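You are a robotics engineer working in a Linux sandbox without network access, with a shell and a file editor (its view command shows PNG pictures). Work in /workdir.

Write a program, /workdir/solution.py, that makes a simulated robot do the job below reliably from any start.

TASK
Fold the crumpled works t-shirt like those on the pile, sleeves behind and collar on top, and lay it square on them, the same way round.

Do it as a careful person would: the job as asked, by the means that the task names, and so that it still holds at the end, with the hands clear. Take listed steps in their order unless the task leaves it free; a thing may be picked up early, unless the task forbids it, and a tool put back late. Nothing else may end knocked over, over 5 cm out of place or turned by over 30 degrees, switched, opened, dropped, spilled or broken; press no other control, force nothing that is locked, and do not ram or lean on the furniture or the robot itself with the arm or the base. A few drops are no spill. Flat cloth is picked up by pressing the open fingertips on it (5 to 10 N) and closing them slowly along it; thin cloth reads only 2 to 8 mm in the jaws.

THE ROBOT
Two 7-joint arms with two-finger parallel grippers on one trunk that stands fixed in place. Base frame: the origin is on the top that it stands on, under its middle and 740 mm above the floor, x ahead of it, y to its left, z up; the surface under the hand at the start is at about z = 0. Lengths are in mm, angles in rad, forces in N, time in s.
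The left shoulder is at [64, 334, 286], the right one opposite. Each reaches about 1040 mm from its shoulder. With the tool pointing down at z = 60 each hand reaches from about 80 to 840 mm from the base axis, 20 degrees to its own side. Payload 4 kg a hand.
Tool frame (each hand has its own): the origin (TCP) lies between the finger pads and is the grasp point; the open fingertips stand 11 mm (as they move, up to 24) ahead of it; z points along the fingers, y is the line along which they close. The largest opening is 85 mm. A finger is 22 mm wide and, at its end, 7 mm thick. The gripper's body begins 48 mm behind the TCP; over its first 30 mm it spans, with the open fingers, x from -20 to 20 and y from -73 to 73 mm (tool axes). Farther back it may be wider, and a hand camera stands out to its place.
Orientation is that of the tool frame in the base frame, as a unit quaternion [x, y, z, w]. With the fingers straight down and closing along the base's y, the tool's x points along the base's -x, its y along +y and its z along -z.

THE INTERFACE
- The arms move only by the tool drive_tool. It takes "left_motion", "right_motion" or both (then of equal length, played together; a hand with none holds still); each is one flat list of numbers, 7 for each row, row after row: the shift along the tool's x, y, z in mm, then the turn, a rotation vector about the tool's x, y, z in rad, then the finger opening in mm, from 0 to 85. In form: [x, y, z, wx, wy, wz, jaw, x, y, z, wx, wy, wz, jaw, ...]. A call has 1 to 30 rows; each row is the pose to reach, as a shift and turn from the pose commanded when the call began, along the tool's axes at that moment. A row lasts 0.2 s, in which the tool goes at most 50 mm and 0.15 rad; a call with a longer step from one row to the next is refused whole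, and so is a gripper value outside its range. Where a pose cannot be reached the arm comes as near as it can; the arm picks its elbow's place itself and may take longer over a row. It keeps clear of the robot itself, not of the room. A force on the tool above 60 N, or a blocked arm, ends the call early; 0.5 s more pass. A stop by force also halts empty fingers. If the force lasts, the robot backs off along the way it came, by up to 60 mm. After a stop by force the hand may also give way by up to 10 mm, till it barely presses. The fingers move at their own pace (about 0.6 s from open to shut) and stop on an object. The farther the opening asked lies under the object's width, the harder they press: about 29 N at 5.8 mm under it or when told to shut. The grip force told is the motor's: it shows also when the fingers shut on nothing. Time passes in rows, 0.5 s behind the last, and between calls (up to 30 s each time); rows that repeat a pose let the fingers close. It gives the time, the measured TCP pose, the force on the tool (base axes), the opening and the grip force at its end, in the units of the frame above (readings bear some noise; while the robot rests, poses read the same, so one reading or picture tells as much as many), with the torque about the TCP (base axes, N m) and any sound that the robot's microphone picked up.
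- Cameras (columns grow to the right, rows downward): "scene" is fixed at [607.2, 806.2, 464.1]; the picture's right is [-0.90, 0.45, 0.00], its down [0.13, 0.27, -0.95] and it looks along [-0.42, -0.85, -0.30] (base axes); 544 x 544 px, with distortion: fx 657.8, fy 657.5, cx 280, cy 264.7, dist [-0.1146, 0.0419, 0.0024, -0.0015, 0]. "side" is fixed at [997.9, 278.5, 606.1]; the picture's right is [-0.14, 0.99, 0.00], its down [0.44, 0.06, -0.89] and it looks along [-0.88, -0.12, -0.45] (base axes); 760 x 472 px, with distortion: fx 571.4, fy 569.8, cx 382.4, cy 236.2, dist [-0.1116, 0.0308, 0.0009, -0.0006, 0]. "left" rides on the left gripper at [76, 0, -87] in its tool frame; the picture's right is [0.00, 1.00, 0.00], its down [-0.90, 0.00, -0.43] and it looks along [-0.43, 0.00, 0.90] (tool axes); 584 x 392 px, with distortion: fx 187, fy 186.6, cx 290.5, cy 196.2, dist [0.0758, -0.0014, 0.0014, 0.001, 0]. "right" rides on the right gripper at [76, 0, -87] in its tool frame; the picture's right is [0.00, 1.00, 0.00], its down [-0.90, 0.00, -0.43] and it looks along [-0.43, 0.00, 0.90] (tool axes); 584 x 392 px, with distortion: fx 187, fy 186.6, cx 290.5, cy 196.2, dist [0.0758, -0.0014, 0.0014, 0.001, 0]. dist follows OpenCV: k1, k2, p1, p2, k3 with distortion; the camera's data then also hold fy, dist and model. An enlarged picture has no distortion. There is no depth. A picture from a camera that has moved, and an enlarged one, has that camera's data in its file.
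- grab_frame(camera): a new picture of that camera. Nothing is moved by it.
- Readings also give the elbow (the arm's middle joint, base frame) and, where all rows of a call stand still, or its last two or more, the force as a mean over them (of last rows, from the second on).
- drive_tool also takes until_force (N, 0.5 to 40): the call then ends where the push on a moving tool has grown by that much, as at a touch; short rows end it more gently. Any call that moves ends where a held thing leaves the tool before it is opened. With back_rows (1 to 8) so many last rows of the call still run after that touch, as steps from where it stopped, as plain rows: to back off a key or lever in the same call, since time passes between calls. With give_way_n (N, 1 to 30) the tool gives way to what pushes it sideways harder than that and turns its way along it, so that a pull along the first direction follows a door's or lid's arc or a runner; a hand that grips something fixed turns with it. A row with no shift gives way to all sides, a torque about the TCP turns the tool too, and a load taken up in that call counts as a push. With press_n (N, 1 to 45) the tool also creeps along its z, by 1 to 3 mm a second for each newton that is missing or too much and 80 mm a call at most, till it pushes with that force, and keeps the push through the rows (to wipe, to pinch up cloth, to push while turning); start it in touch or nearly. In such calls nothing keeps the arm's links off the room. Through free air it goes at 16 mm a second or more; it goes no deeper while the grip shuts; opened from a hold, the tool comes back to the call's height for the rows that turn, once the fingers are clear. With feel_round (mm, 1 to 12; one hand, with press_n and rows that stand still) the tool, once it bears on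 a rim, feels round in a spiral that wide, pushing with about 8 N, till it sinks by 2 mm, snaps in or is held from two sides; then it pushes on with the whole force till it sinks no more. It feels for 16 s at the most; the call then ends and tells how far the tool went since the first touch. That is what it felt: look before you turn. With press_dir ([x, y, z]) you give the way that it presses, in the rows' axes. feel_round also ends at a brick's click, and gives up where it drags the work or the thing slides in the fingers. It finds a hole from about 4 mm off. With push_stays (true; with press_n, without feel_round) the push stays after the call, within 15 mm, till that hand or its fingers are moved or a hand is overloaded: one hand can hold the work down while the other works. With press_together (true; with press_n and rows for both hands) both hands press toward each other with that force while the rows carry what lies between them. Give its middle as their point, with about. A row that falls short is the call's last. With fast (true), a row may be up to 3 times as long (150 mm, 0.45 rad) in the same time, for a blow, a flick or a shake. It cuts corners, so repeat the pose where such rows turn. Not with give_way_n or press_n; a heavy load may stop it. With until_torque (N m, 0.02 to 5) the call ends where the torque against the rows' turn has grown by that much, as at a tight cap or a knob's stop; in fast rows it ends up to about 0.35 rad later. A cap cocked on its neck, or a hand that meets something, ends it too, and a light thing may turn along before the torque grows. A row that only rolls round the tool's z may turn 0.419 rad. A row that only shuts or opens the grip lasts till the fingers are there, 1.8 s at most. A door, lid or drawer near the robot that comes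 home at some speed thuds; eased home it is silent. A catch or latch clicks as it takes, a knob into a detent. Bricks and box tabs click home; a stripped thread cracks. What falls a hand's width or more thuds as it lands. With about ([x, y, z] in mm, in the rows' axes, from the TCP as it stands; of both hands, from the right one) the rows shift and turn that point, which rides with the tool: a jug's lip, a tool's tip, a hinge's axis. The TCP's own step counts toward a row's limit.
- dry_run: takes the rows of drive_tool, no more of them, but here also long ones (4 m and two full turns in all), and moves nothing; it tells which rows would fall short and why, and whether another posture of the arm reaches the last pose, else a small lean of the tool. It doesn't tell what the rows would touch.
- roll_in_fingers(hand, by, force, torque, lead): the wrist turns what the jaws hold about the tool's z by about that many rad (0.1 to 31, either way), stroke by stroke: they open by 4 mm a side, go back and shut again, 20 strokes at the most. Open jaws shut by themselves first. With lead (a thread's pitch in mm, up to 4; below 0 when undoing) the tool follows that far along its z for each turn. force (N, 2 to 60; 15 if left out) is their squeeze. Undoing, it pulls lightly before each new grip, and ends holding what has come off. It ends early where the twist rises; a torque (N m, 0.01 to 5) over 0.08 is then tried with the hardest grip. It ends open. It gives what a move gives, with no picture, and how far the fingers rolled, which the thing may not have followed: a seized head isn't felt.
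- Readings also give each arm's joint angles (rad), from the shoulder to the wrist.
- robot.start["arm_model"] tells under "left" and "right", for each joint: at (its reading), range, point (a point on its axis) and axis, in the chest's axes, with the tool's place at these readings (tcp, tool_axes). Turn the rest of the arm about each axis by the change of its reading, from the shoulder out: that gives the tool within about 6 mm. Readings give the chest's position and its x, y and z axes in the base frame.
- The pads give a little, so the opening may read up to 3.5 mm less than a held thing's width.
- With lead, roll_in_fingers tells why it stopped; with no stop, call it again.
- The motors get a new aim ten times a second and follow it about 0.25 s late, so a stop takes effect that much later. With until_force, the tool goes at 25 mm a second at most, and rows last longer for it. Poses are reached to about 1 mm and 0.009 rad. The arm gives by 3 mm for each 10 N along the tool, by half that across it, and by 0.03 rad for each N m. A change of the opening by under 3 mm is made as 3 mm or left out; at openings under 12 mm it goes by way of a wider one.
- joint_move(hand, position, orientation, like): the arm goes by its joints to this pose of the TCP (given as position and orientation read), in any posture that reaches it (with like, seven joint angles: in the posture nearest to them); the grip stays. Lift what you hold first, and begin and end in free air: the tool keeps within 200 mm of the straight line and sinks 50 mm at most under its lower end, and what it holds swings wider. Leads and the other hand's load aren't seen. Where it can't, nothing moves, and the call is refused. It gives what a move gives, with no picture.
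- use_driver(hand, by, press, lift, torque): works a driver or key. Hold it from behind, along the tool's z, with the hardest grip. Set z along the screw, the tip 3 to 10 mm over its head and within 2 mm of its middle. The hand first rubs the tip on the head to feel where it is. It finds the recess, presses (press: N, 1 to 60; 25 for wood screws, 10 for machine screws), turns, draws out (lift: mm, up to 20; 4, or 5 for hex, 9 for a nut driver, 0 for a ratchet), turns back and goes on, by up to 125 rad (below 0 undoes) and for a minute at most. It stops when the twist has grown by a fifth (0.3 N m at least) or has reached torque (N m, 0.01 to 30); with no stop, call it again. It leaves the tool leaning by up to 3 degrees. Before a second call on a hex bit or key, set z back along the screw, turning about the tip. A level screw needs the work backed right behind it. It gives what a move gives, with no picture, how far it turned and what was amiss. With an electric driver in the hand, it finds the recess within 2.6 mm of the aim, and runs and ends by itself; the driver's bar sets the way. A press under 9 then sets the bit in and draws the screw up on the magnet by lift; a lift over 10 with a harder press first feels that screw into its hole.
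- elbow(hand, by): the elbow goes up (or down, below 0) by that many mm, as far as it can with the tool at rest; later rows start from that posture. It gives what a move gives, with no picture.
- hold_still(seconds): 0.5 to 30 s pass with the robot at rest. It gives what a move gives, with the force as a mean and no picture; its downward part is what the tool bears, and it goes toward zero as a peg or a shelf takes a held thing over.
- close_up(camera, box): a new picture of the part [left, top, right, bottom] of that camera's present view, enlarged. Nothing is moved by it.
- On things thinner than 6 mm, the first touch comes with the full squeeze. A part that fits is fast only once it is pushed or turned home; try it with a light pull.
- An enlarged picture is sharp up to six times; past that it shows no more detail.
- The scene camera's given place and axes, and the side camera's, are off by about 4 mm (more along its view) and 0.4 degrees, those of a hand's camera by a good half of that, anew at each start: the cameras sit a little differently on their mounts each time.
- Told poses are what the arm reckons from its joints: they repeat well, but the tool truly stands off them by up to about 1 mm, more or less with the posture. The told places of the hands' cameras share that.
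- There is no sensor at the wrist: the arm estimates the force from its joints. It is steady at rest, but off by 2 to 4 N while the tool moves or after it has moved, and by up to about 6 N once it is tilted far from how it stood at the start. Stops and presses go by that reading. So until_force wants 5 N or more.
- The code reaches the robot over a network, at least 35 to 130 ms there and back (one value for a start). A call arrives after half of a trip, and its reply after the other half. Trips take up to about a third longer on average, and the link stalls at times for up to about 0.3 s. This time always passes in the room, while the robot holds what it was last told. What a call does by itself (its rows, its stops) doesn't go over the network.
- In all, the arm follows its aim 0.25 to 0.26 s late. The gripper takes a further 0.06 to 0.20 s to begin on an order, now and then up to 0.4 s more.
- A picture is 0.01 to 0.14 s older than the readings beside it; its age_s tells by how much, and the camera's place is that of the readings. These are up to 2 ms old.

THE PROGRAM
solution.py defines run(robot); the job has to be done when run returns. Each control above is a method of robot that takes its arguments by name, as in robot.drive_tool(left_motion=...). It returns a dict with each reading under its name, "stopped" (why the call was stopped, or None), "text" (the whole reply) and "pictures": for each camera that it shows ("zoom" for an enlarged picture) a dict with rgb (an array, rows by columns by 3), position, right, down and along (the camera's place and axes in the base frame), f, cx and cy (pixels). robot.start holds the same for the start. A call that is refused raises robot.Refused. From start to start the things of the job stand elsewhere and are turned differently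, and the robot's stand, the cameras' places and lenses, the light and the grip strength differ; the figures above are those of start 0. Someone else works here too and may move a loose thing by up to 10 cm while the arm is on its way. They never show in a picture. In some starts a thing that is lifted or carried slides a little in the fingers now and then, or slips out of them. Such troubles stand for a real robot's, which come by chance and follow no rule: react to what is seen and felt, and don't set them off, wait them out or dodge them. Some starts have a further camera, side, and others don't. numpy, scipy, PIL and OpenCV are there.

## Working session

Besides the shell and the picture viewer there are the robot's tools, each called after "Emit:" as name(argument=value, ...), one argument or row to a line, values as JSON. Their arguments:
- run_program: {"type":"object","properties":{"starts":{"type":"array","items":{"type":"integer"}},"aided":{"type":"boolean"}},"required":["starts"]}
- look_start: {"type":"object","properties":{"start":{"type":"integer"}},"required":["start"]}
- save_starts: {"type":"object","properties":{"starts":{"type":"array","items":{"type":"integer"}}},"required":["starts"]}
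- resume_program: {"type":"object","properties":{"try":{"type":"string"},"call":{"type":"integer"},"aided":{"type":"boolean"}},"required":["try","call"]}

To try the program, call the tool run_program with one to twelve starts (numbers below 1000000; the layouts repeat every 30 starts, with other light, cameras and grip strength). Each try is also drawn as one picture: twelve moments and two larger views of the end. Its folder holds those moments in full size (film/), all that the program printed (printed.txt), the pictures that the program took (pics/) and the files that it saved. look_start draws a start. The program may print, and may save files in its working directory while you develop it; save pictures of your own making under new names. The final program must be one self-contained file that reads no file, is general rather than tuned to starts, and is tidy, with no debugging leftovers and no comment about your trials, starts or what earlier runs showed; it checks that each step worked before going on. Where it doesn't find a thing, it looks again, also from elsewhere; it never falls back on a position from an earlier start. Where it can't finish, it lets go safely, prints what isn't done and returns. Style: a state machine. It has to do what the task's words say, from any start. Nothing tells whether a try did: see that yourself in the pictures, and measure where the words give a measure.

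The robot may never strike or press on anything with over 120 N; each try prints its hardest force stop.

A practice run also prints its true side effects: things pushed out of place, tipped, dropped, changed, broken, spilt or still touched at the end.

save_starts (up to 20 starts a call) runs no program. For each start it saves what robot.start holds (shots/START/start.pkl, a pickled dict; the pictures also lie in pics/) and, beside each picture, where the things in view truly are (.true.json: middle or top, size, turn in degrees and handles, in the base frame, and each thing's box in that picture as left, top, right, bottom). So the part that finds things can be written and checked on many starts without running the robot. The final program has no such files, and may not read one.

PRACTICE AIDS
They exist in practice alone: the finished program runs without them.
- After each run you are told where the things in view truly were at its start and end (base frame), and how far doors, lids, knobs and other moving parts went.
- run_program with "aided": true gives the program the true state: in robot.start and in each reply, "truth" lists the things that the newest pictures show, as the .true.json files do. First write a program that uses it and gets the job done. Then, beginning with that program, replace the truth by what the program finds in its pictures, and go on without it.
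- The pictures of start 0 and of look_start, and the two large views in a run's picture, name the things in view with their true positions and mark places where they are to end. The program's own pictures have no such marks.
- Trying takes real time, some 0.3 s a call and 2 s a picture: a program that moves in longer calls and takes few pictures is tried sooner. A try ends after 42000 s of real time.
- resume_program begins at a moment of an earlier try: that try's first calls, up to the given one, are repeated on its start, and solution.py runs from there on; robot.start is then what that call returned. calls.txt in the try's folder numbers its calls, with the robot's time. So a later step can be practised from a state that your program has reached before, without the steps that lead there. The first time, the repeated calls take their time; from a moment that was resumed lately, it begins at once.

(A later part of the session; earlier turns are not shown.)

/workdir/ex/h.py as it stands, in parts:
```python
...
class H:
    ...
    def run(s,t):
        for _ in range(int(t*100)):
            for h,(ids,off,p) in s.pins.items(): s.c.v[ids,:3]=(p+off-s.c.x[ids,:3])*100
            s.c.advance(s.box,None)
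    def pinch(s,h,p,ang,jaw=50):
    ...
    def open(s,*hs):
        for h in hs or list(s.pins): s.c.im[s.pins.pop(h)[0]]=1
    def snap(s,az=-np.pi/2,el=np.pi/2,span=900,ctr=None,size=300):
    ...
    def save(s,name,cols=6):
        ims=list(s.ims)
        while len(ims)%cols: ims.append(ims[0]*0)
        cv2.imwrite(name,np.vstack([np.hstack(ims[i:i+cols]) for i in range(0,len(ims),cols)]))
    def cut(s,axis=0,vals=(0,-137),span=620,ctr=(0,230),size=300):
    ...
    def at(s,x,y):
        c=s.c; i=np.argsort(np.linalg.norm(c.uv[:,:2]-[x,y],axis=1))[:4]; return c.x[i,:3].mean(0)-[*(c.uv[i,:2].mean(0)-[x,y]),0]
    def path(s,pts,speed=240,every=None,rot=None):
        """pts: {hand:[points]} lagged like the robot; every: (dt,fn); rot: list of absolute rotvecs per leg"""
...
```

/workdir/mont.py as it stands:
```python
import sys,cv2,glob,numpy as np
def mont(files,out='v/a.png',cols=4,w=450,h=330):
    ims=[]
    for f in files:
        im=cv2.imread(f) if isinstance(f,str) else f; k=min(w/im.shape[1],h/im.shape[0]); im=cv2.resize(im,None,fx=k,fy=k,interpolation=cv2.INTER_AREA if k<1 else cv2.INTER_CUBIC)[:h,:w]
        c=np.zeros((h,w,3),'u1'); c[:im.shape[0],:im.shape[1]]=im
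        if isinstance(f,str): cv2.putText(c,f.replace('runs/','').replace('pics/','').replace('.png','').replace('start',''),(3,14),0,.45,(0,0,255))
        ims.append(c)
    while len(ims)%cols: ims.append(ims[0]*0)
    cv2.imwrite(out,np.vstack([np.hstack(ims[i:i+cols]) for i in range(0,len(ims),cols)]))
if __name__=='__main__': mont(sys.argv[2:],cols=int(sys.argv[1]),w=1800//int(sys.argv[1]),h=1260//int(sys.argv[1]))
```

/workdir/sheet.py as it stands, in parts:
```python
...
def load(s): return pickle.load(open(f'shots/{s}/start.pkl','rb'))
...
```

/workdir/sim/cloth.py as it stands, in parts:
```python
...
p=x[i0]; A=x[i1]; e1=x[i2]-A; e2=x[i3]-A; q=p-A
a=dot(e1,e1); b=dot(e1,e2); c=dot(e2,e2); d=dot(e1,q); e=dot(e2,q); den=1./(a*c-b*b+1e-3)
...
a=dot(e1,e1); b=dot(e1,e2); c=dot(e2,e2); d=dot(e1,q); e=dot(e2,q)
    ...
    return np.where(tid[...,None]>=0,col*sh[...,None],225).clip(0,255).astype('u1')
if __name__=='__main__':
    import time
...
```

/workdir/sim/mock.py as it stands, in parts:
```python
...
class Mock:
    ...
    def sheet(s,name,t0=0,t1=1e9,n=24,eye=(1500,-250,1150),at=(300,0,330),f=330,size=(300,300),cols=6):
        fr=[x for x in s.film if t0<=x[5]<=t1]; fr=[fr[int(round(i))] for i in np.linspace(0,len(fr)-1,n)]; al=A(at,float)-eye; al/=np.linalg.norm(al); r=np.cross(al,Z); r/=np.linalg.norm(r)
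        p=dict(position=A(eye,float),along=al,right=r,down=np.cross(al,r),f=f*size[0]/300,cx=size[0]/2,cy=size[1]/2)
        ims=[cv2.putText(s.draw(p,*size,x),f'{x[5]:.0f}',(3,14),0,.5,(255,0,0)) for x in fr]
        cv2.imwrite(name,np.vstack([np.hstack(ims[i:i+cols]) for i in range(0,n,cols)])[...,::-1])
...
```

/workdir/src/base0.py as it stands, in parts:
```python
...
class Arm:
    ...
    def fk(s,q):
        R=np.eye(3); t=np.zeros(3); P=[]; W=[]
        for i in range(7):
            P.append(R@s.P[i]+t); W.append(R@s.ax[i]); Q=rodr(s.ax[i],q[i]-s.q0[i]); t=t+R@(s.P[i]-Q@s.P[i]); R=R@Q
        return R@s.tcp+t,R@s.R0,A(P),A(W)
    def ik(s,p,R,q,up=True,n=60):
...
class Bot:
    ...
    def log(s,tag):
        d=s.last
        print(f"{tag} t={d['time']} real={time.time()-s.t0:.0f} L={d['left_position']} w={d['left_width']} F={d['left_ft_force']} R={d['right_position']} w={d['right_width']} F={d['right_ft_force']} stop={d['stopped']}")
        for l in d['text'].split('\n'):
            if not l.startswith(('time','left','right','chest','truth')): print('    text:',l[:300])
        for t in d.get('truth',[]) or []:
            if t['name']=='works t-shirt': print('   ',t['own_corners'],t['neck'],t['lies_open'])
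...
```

View /workdir/v/a.png

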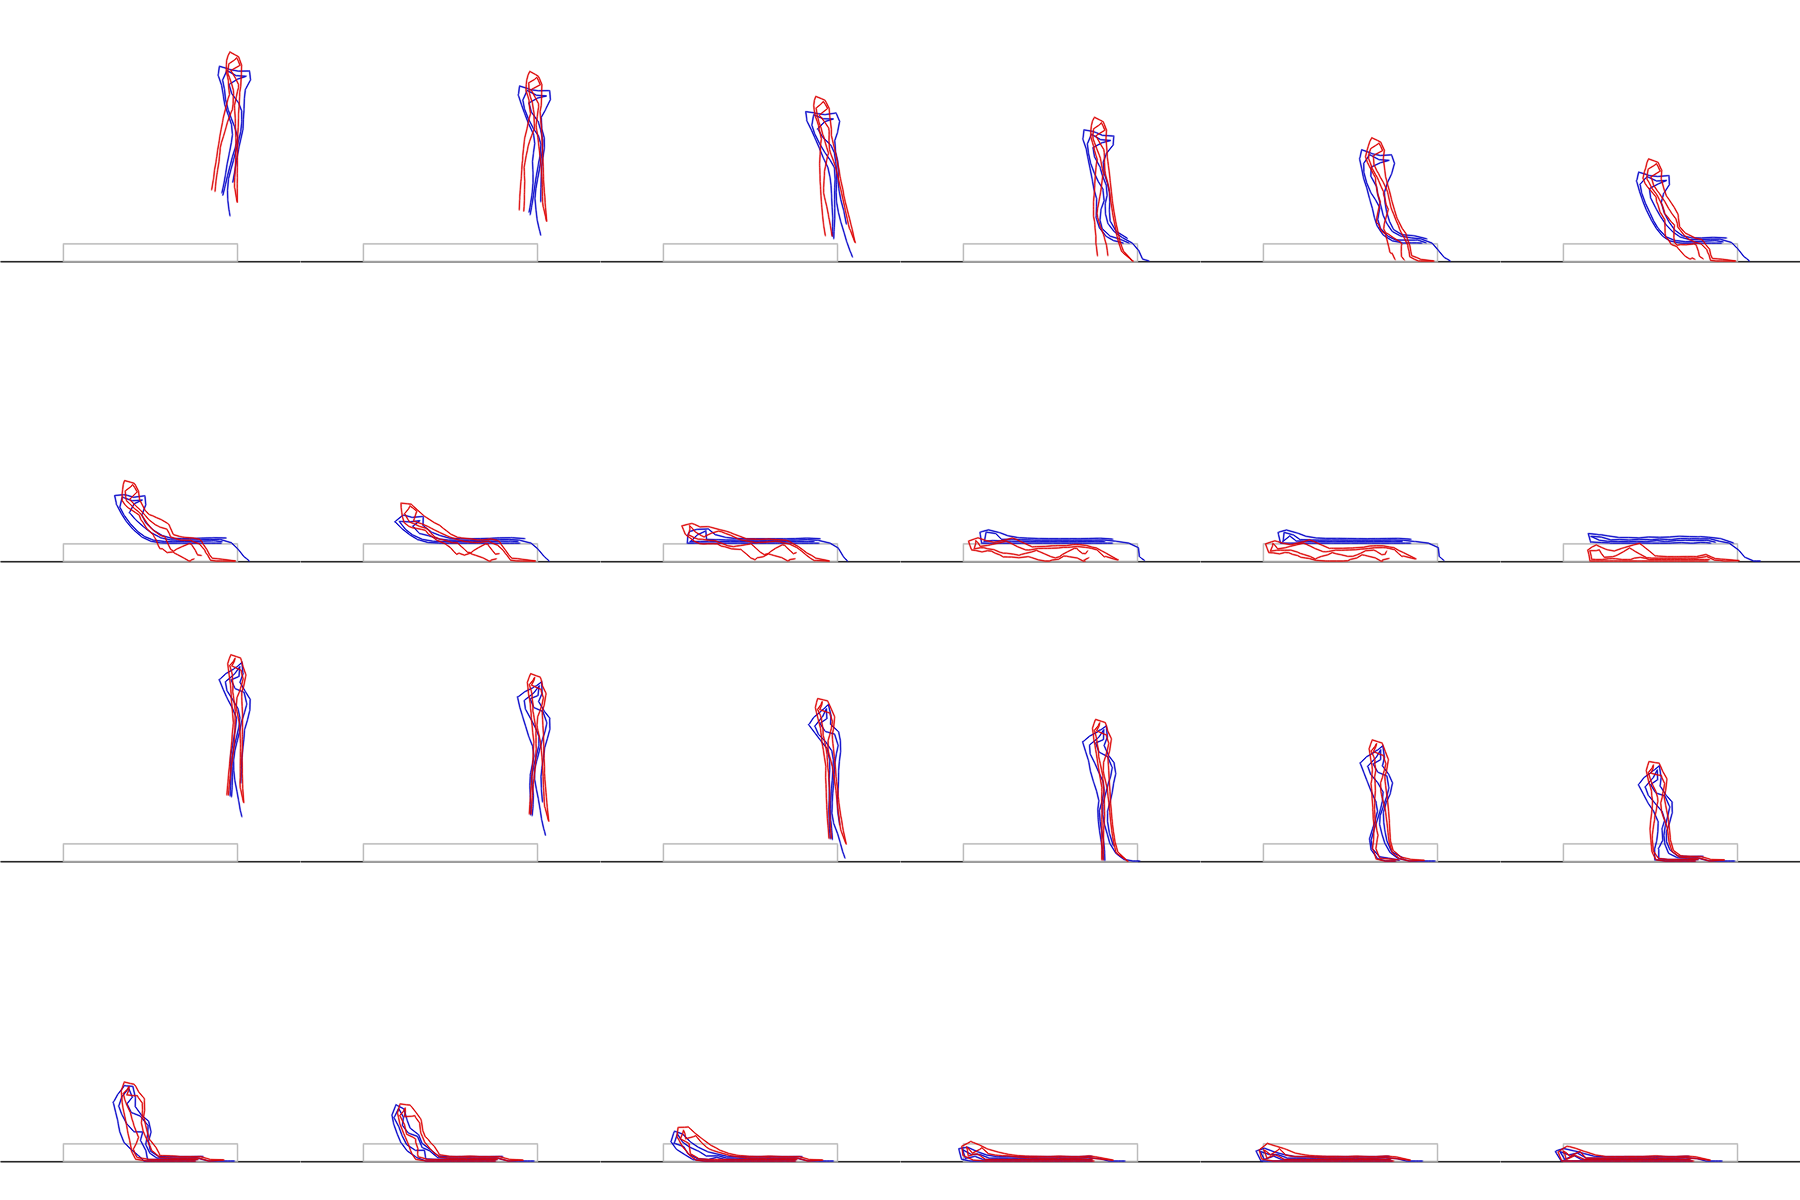

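```bash
cd /workdir/ex; cat > c.py <<'EOF'
from h import *
import pickle,os
def half(seed):
    f=f'/tmp/half{seed}.npy'; s=H(seed=seed); c=s.c
    if os.path.exists(f): c.x[:]=np.load(f); return s
    c.x[:,1]+=470+seed*3; c.x[:,2]+=45; s.run(.8)
    l,r=s.at(212,-355),s.at(-212,-355); s.pinch('l',l,np.pi/2); s.pinch('r',r,np.pi/2)
    s.path(dict(l=[[208,100,250],[95,160,420]],r=[[-208,100,250],[-321,160,420]])); s.run(.3)
    s.path(dict(l=[[95,160,352],[95,-190,50]],r=[[-321,160,352],[-321,-190,20]])); s.open(); s.run(.7); np.save(f,c.x); return s
if __name__=='__main__':
    k=int(sys.argv[1]); y1,y0,ang,pull,ue=map(float,sys.argv[2:7]); s=half(0); c=s.c
    l,r=s.at(-137,y1),s.at(-137,y0); s.pinch('l',l,0); s.pinch('r',r,0)
    l=s.pins['l'][2]; r=s.pins['r'][2]; sh=-180+(355+y0)-r[1]; l=l+[0,sh+pull,0]; r=r+[0,sh,0]; P=lambda p,u,z:[u,p[1],z]
    s.path(dict(l=[P(l,-220,250),P(l,-115,583)],r=[P(r,-220,250),P(r,-115,583)])); s.snap(0,.2,700); s.snap(np.pi,.2,700)
    s.path(dict(l=[P(l,139,290),P(l,0,150),P(l,ue,65)],r=[P(r,139,290),P(r,0,150),P(r,ue,65)]),rot=[[0,0,0],[0,-ang,0],[0,-ang,0]],every=(.55,lambda:s.cut(1,(-180,-320),ctr=(0,280))))
    s.open(); s.run(1); s.ims=s.ims[:2]+s.ims[4:9]; s.cut(1,(-180,-320),400,(0,100)); s.cut(0,(0,-120,120),450,(0,100)); s.snap(span=500,ctr=(0,0,0)); s.snap(np.pi/2,-np.pi/2,span=500,ctr=(0,0,0)); s.snap(-2.2,.5,500)
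    print(c.x[:,:3].min(0).round(),c.x[:,:3].max(0).round()); s.save(f'/workdir/v/x{k}.png')
EOF
python3 -c "import c; c.half(0)"; python3 c.py 0 -85 -330 .9 0 -125 & python3 c.py 1 -85 -330 0 8 -135 ; wait; cd ..; python3 -c "
import cv2,numpy as np
cv2.imwrite('v/a.png',np.vstack([cv2.imread(f'v/x{i}.png') for i in (0,1)]))"
```

```text
l 4 [ 214. -354.]
r 5 [-212. -359.]
l 15 [-140. -273.]
r 15 [-139. -363.]
[-162. -179.   35.] [149. 173. 105.]
l 15 [-140. -273.]
r 15 [-139. -363.]
[-154. -183.   25.] [156. 167. 109.]
```

View /workdir/v/a.png

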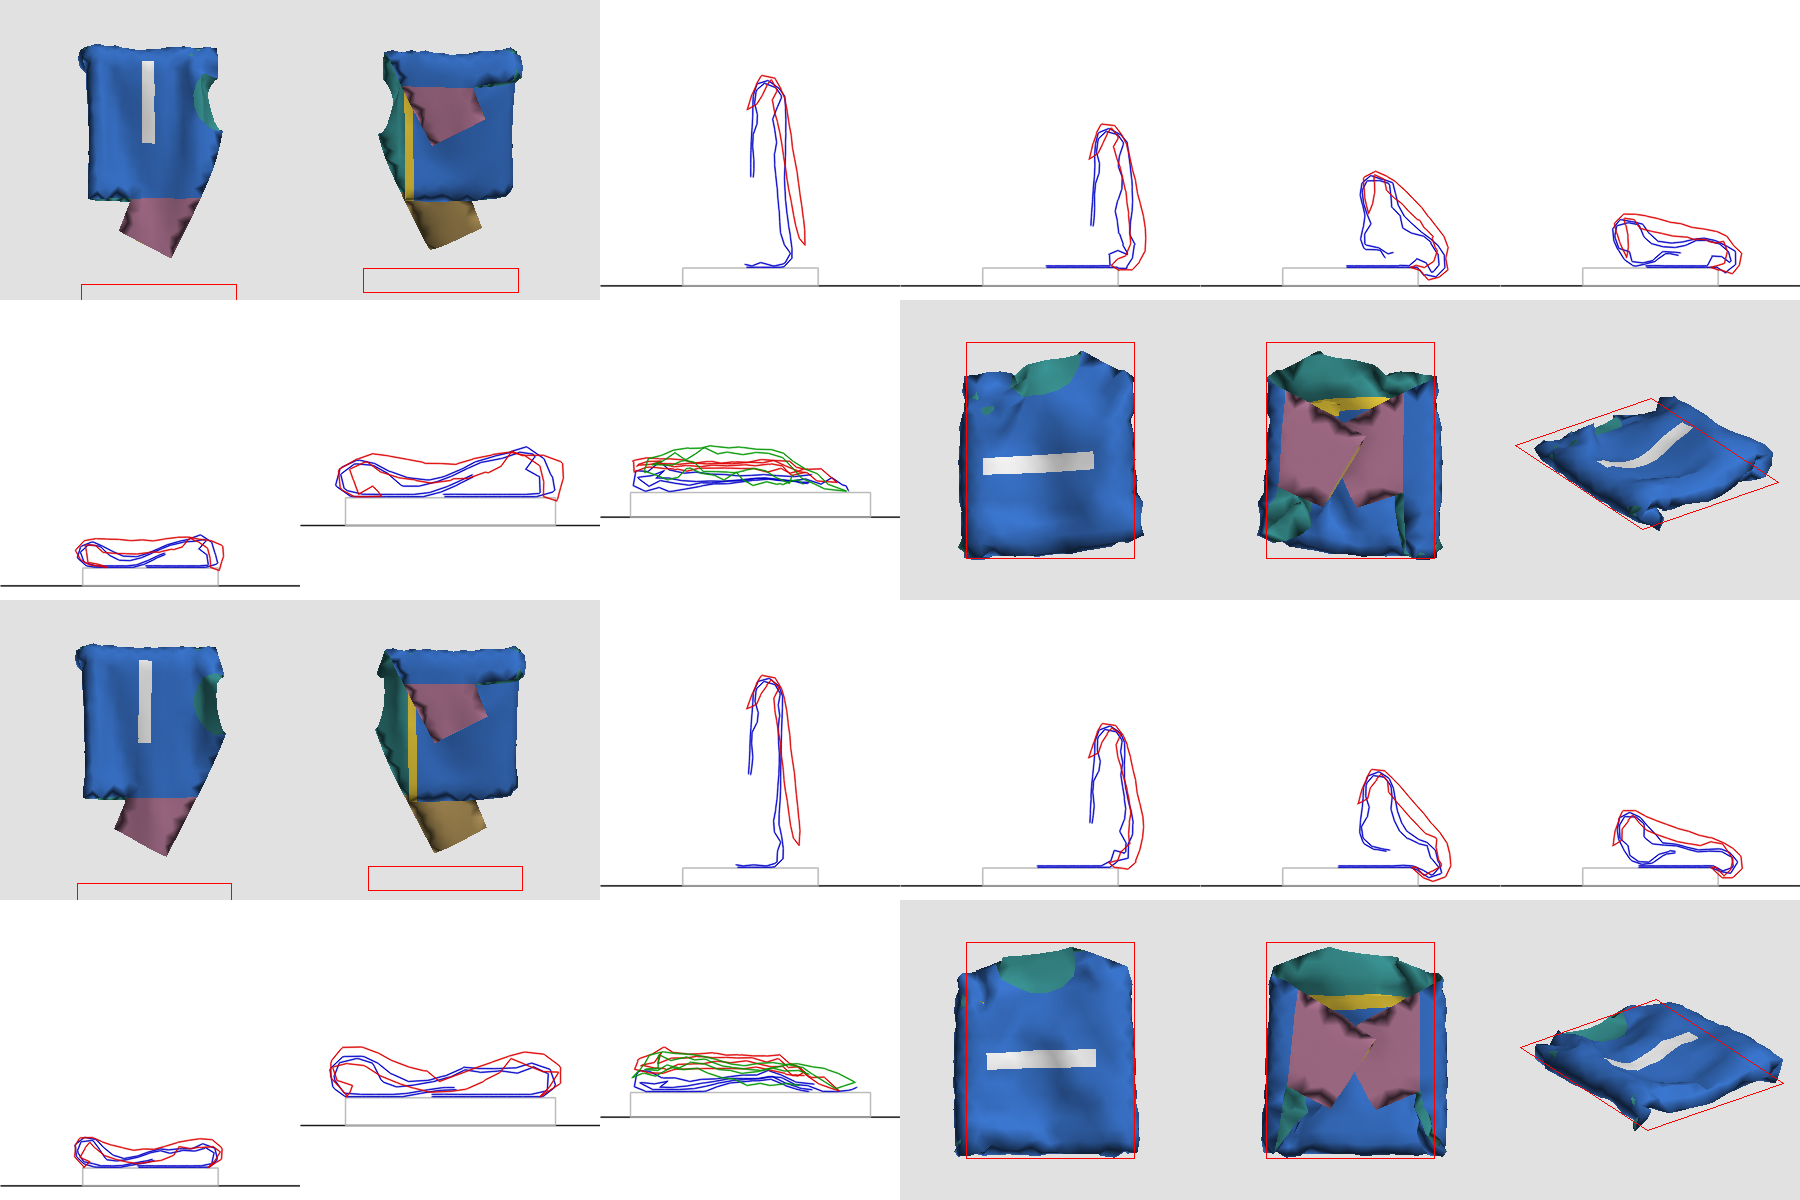

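```bash
cd /workdir; cat > ex/ik.py <<'EOF'
import sys,re,json; sys.path[:0]=['/workdir','/workdir/src']
import numpy as np,sheet
from base0 import Arm,Rot
A=np.array
for st in (7,8,13):
    d=sheet.load(st); L=open(f'runs/006_start{st}/log.txt').read().split('\n')
    for h in('left','right'):
        a=Arm(d['arm_model'][h],A(d['chest position'])); Q=[];tags=[]
        for i,l in enumerate(L):
            if l.startswith('    '+h[0]+' ['): Q.append(A(json.loads(l.split(' q ')[1]))); tags.append(L[i-1-(h=='right')].split()[0])
        for k in range(2,len(Q)):
            q0,q1=Q[k-1],Q[k]
            if abs(q1-q0).max()<.35: continue
            p0,R0=a.fk(q0)[:2]; p1,R1=a.fk(q1)[:2]; w=Rot.from_matrix(R0.T@R1).as_rotvec(); q=q0
            for t in np.linspace(0,1,25)[1:]: q,e=a.ik(p0+(p1-p0)*t,R0@Rot.from_rotvec(w*t).as_matrix(),q,up=False,n=6)
            print(st,h[0],tags[k].ljust(8),q0.round(1),q1.round(1),'q3 pinv',q[2].round(2),'real',q1[2])
EOF
python3 ex/ik.py | head -60; ls runs/005_start0/pics/*.png runs/005_start17/pics/*.png| tr '\n' ' '
```

```text
7 l down     [ 0.9  0.3 -0.   1.7  0.   1.2 -0.7] [ 0.9  0.6 -0.   2.   0.   0.5 -0.7] q3 pinv -0.02 real -0.02
7 l hang     [ 0.9  0.7 -0.   2.   0.   0.5 -0.7] [ 0.8 -0.  -0.2  0.6 -0.   1.1  0. ] q3 pinv 0.23 real -0.15
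7 l lay      [ 0.8 -0.  -0.2  0.6 -0.   1.1  0. ] [ 0.6 -0.1  0.1  1.7  0.   1.5 -0.2] q3 pinv 0.11 real 0.1
7 l diag     [ 0.6 -0.1  0.1  1.7  0.   1.5 -0.2] [ 0.3 -0.   0.5  0.9  0.   1.8  0.5] q3 pinv 0.52 real 0.46
7 l lay2     [ 0.3 -0.   0.5  0.9  0.   1.8  0.5] [-0.4  0.7  0.4  2.  -0.6  0.6  1.5] q3 pinv 0.53 real 0.45
7 l T        [-0.4  0.7  0.4  2.  -0.6  0.5  1.6] [-0.2  0.4  0.6  0.6 -0.4  1.   1.4] q3 pinv 0.55 real 0.56
7 l rough    [-0.2  0.4  0.5  0.6 -0.4  0.9  1.4] [-0.3  1.4  0.4  0.2 -0.4  1.4  1.1] q3 pinv 0.46 real 0.41
7 l rough    [-0.3  1.4  0.4  0.2 -0.4  1.4  1.1] [ 0.1  1.4  0.3  0.4 -0.5  0.4  0.9] q3 pinv 0.37 real 0.32
7 l look1    [ 0.1  1.4  0.3  0.4 -0.5  0.4  0.9] [ 0.4  0.5  1.   0.9 -0.5  1.9 -2. ] q3 pinv -1.82 real 0.98
7 l over     [ 0.4  0.5  1.   0.9 -0.5  1.9 -2. ] [-0.3  0.9  0.6  0.6 -0.4  1.7 -0.2] q3 pinv 0.57 real 0.57
7 l down     [-0.3  0.9  0.6  0.6 -0.4  1.7 -0.2] [-0.2  1.1  0.5  1.  -0.5  1.1 -0.1] q3 pinv 0.52 real 0.52
7 l hang2    [-0.2  1.1  0.5  1.  -0.5  1.1 -0.1] [-0.1  0.2  0.6  0.7 -0.3  1.  -0.2] q3 pinv 0.76 real 0.61
7 l half     [-0.1  0.2  0.6  0.7 -0.3  1.  -0.2] [-0.4  0.2  0.7  0.7 -0.4  0.6  0.2] q3 pinv 0.68 real 0.66
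7 l half     [-0.4  0.2  0.7  0.7 -0.4  0.6  0.2] [-0.8  1.2 -1.1  1.   1.   1.4 -0.8] q3 pinv 0.37 real -1.08
7 l look2    [-0.8  1.2 -1.1  1.   1.   1.4 -0.8] [-0.4  0.6 -1.   0.8  0.5  1.9 -2.6] q3 pinv -0.95 real -0.95
7 l over     [-0.4  0.6 -1.   0.8  0.5  1.9 -2.6] [-1.1  1.  -1.9  1.8  0.9  1.7 -0.1] q3 pinv -1.9 real -1.91
7 l down     [-1.1  1.  -1.9  1.8  0.9  1.7 -0.1] [-1.   1.3 -1.6  2.1  1.3  1.4 -0.3] q3 pinv -1.59 real -1.59
7 l hang3    [-1.1  1.2 -1.7  2.   1.1  1.5 -0.2] [-1.2  0.3 -1.7  1.1  0.5  1.9  0.6] q3 pinv -1.93 real -1.67
7 l final    [-1.2  0.3 -1.7  1.1  0.5  1.9  0.6] [-0.9  0.7 -1.2  2.3  1.   0.8 -0.2] q3 pinv -1.04 real -1.17
7 l look3    [-0.9  0.7 -1.2  2.3  1.   0.8 -0.2] [-0.3  0.5 -0.6  0.8  0.3  1.9 -2.5] q3 pinv -1.8 real -0.62
7 r hover    [-0.6  0.1 -0.6  1.7  0.   1.4  0.5] [ 0.4  0.2 -0.6  1.8  0.2  1.2 -2.6] q3 pinv -0.75 real -0.61
7 r down     [ 0.4  0.2 -0.6  1.8  0.2  1.2 -2.6] [ 0.7  0.6 -0.2  2.2  0.3  0.4 -2.7] q3 pinv -0.35 real -0.18
7 r diag     [ 0.7  0.6 -0.2  2.2  0.3  0.4 -2.7] [ 0.2  0.  -0.2  0.8  0.   1.8 -0.1] q3 pinv -0.16 real -0.24
7 r lay2     [ 0.2  0.  -0.2  0.8  0.   1.8 -0.1] [ 0.6  0.8 -0.3  1.7  0.3  0.6 -0.8] q3 pinv -0.29 real -0.28
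7 r rise     [ 0.6  0.7 -0.3  1.8  0.3  0.6 -0.8] [ 0.5  0.5 -0.4  1.7  0.2  1.  -0.7] q3 pinv -0.37 real -0.36
7 r hover    [ 0.5  0.5 -0.4  1.7  0.2  1.  -0.7] [ 0.6  0.5 -0.3  1.3  0.1  1.3 -0.9] q3 pinv -0.29 real -0.28
7 r down     [ 0.6  0.5 -0.3  1.3  0.1  1.3 -0.9] [ 0.8  0.7 -0.2  1.8  0.2  0.6 -1.1] q3 pinv -0.21 real -0.22
7 r T        [ 0.8  0.7 -0.2  1.8  0.2  0.6 -1.1] [ 1.1  0.2 -0.2  0.6  0.1  1.5 -2. ] q3 pinv -0.36 real -0.18
7 r rough    [ 1.1  0.2 -0.2  0.6  0.1  1.5 -2. ] [ 0.9  0.8 -0.2  1.6  0.2  0.7 -1.9] q3 pinv -0.09 real -0.16
7 r rough    [ 0.9  0.8 -0.2  1.6  0.2  0.7 -1.9] [ 0.2  0.8 -0.2  1.4  0.2  0.9 -1.3] q3 pinv -0.22 real -0.22
7 r look1    [ 0.2  0.8 -0.2  1.4  0.2  0.9 -1.3] [ 0.2  0.2 -0.7  1.6  0.2  1.4 -0.2] q3 pinv -0.79 real -0.71
7 r over     [ 0.2  0.2 -0.7  1.6  0.2  1.4 -0.2] [ 1.   1.  -0.6  0.6  0.5  1.5 -0.5] q3 pinv -0.57 real -0.55
7 r hang2    [ 1.   1.3 -0.5  0.7  0.5  1.3 -0.5] [ 0.9  0.4 -0.6  0.6  0.5  0.8 -0.6] q3 pinv -0.7 real -0.63
7 r half     [ 0.9  0.4 -0.6  0.6  0.5  0.8 -0.6] [ 1.4  0.7  0.2  0.2  0.6 -0.  -1.4] q3 pinv 0.16 real 0.17
7 r half     [ 1.4  0.7  0.2  0.2  0.6 -0.  -1.4] [ 1.1  1.3 -0.5  0.5  0.5  1.5 -0.5] q3 pinv -0.78 real -0.52
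7 r look2    [ 1.1  1.3 -0.5  0.5  0.5  1.5 -0.5] [ 0.2  0.2 -0.8  1.6  0.2  1.4 -0.2] q3 pinv -0.74 real -0.76
7 r over     [ 0.2  0.2 -0.8  1.6  0.2  1.4 -0.2] [ 0.7  1.  -0.3  0.6  0.3  1.3 -1.7] q3 pinv -0.27 real -0.29
7 r hang3    [ 0.7  1.2 -0.3  0.5  0.3  1.3 -1.6] [ 0.7  0.6 -0.3  0.6  0.3  1.1 -1.7] q3 pinv -0.31 real -0.3
7 r final    [ 0.7  0.6 -0.3  0.6  0.3  1.1 -1.7] [ 0.7  1.2 -0.3  0.6  0.2  1.4 -1.7] q3 pinv -0.26 real -0.27
7 r look3    [ 0.7  1.2 -0.3  0.6  0.2  1.4 -1.7] [ 0.2  0.2 -0.7  1.6  0.2  1.4 -0.2] q3 pinv -0.82 real -0.72
8 l hover    [-0.5  0.2 -0.   1.5  0.   1.4  1. ] [ 0.2  0.  -0.4  2.   0.   1.1 -2.2] q3 pinv -0.47 real -0.44
8 l down     [ 0.2  0.  -0.4  2.   0.   1.1 -2.2] [ 0.5  0.6 -0.2  2.3  0.3  0.3 -2.5] q3 pinv -0.23 real -0.19
8 l diag     [ 0.5  0.6 -0.2  2.3  0.3  0.3 -2.5] [-0.1 -0.  -0.1  0.9 -0.   1.8  0.4] q3 pinv 0.02 real -0.07
8 l lay2     [-0.1 -0.  -0.1  0.9 -0.   1.8  0.4] [ 0.5  0.6 -0.2  2.1  0.3  0.4 -0.5] q3 pinv -0.25 real -0.15
8 l lay2     [ 0.5  0.6 -0.2  2.1  0.3  0.4 -0.5] [-0.1  0.3 -0.3  2.3  0.1  0.8 -0. ] q3 pinv -0.33 real -0.31
8 l rise     [-0.1  0.3 -0.3  2.3  0.1  0.8 -0. ] [-0.3 -0.3 -0.2  2.3 -0.   1.2  0.4] q3 pinv -0.14 real -0.15
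8 l hover    [-0.3 -0.3 -0.2  2.3 -0.   1.2  0.4] [ 0.1  0.3 -0.6  1.7  0.2  1.2 -0.7] q3 pinv -0.56 real -0.55
8 l down     [ 0.1  0.3 -0.6  1.7  0.2  1.2 -0.7] [ 0.7  0.8 -0.5  1.   0.4  1.4 -1.1] q3 pinv -0.48 real -0.48
8 l rough    [ 0.7  0.7 -0.5  1.   0.3  1.4 -1. ] [-0.3  0.4 -0.3  0.1  0.4  0.4  0.8] q3 pinv -0.18 real -0.34
8 l rough    [-0.3  0.4 -0.3  0.1  0.4  0.4  0.8] [-1.2  0.6 -0.2  0.6  0.1  1.5  1.8] q3 pinv -0.46 real -0.18
8 l look1    [-1.2  0.6 -0.2  0.6  0.1  1.5  1.8] [ 0.   0.4  0.1  0.8 -0.   1.8 -2.3] q3 pinv 0.24 real 0.09
8 l over     [ 0.   0.4  0.1  0.8 -0.   1.8 -2.3] [-0.4  0.7 -0.2  1.1  0.1  1.4 -0.5] q3 pinv -0.2 real -0.17
8 l down     [-0.4  0.7 -0.2  1.1  0.1  1.4 -0.5] [-0.4  0.9 -0.2  1.4  0.2  0.9 -0.5] q3 pinv -0.14 real -0.16
8 l hang2    [-0.4  0.9 -0.2  1.4  0.2  0.8 -0.5] [-0.6  0.2 -0.2  0.7  0.1  1.  -0.4] q3 pinv -0.18 real -0.19
8 l half     [-0.6  0.2 -0.2  0.7  0.1  1.  -0.4] [-0.9  1.4 -1.5  1.   1.4  1.6 -0.9] q3 pinv -0.14 real -1.51
8 l look2    [-0.9  1.4 -1.5  1.   1.4  1.6 -0.9] [-0.4  0.6 -1.   0.9  0.5  1.9 -2.7] q3 pinv -1.47 real -1.02
8 l over     [-0.4  0.6 -1.   0.9  0.5  1.9 -2.7] [-1.   1.  -2.   1.9  0.9  1.7 -0.3] q3 pinv -2.01 real -2.01
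8 l down     [-1.   1.  -2.   1.9  0.9  1.7 -0.3] [-0.9  1.3 -1.7  2.2  1.3  1.5 -0.5] q3 pinv -1.65 real -1.66
8 l hang3    [-0.9  1.3 -1.6  2.2  1.3  1.5 -0.5] [-1.4  0.3 -1.9  1.1  0.5  1.9  0.5] q3 pinv -2.06 real -1.87
8 l final    [-1.4  0.3 -1.9  1.1  0.5  1.9  0.5] [-0.9  0.7 -1.2  2.3  1.   0.8 -0.2] q3 pinv -1.07 real -1.16
runs/005_start0/pics/000_left.png runs/005_start0/pics/000_right.png runs/005_start0/pics/000_scene.png runs/005_start0/pics/000_side.png runs/005_start0/pics/004_right.png runs/005_start0/pics/005_zoom.png runs/005_start0/pics/010_right.png runs/005_start0/pics/013_left.png runs/005_start0/pics/014_right.png runs/005_start0/pics/015_side.png runs/005_start0/pics/017_left.png runs/005_start0/pics/018_zoom.png runs/005_start17/pics/000_left.png runs/005_start17/pics/000_right.png runs/005_start17/pics/000_scene.png runs/005_start17/pics/000_side.png runs/005_start17/pics/004_right.png runs/005_start17/pics/005_zoom.png runs/005_start17/pics/008_right.png runs/005_start17/pics/011_left.png runs/005_start17/pics/012_right.png runs/005_start17/pics/013_side.png runs/005_start17/pics/015_left.png runs/005_start17/pics/016_zoom.png 
```

```bash
cd /workdir; python3 mont.py 3 runs/005_start0/pics/017_left.png runs/005_start0/pics/018_zoom.png runs/005_start17/pics/015_left.png runs/006_start7/pics/065_left.png runs/006_start7/pics/069_zoom.png runs/005_start1/pics/000_side.png shots/4/pics/000_scene.png shots/14/pics/000_scene.png shots/22/pics/000_scene.png
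```

```text
(no output)
```

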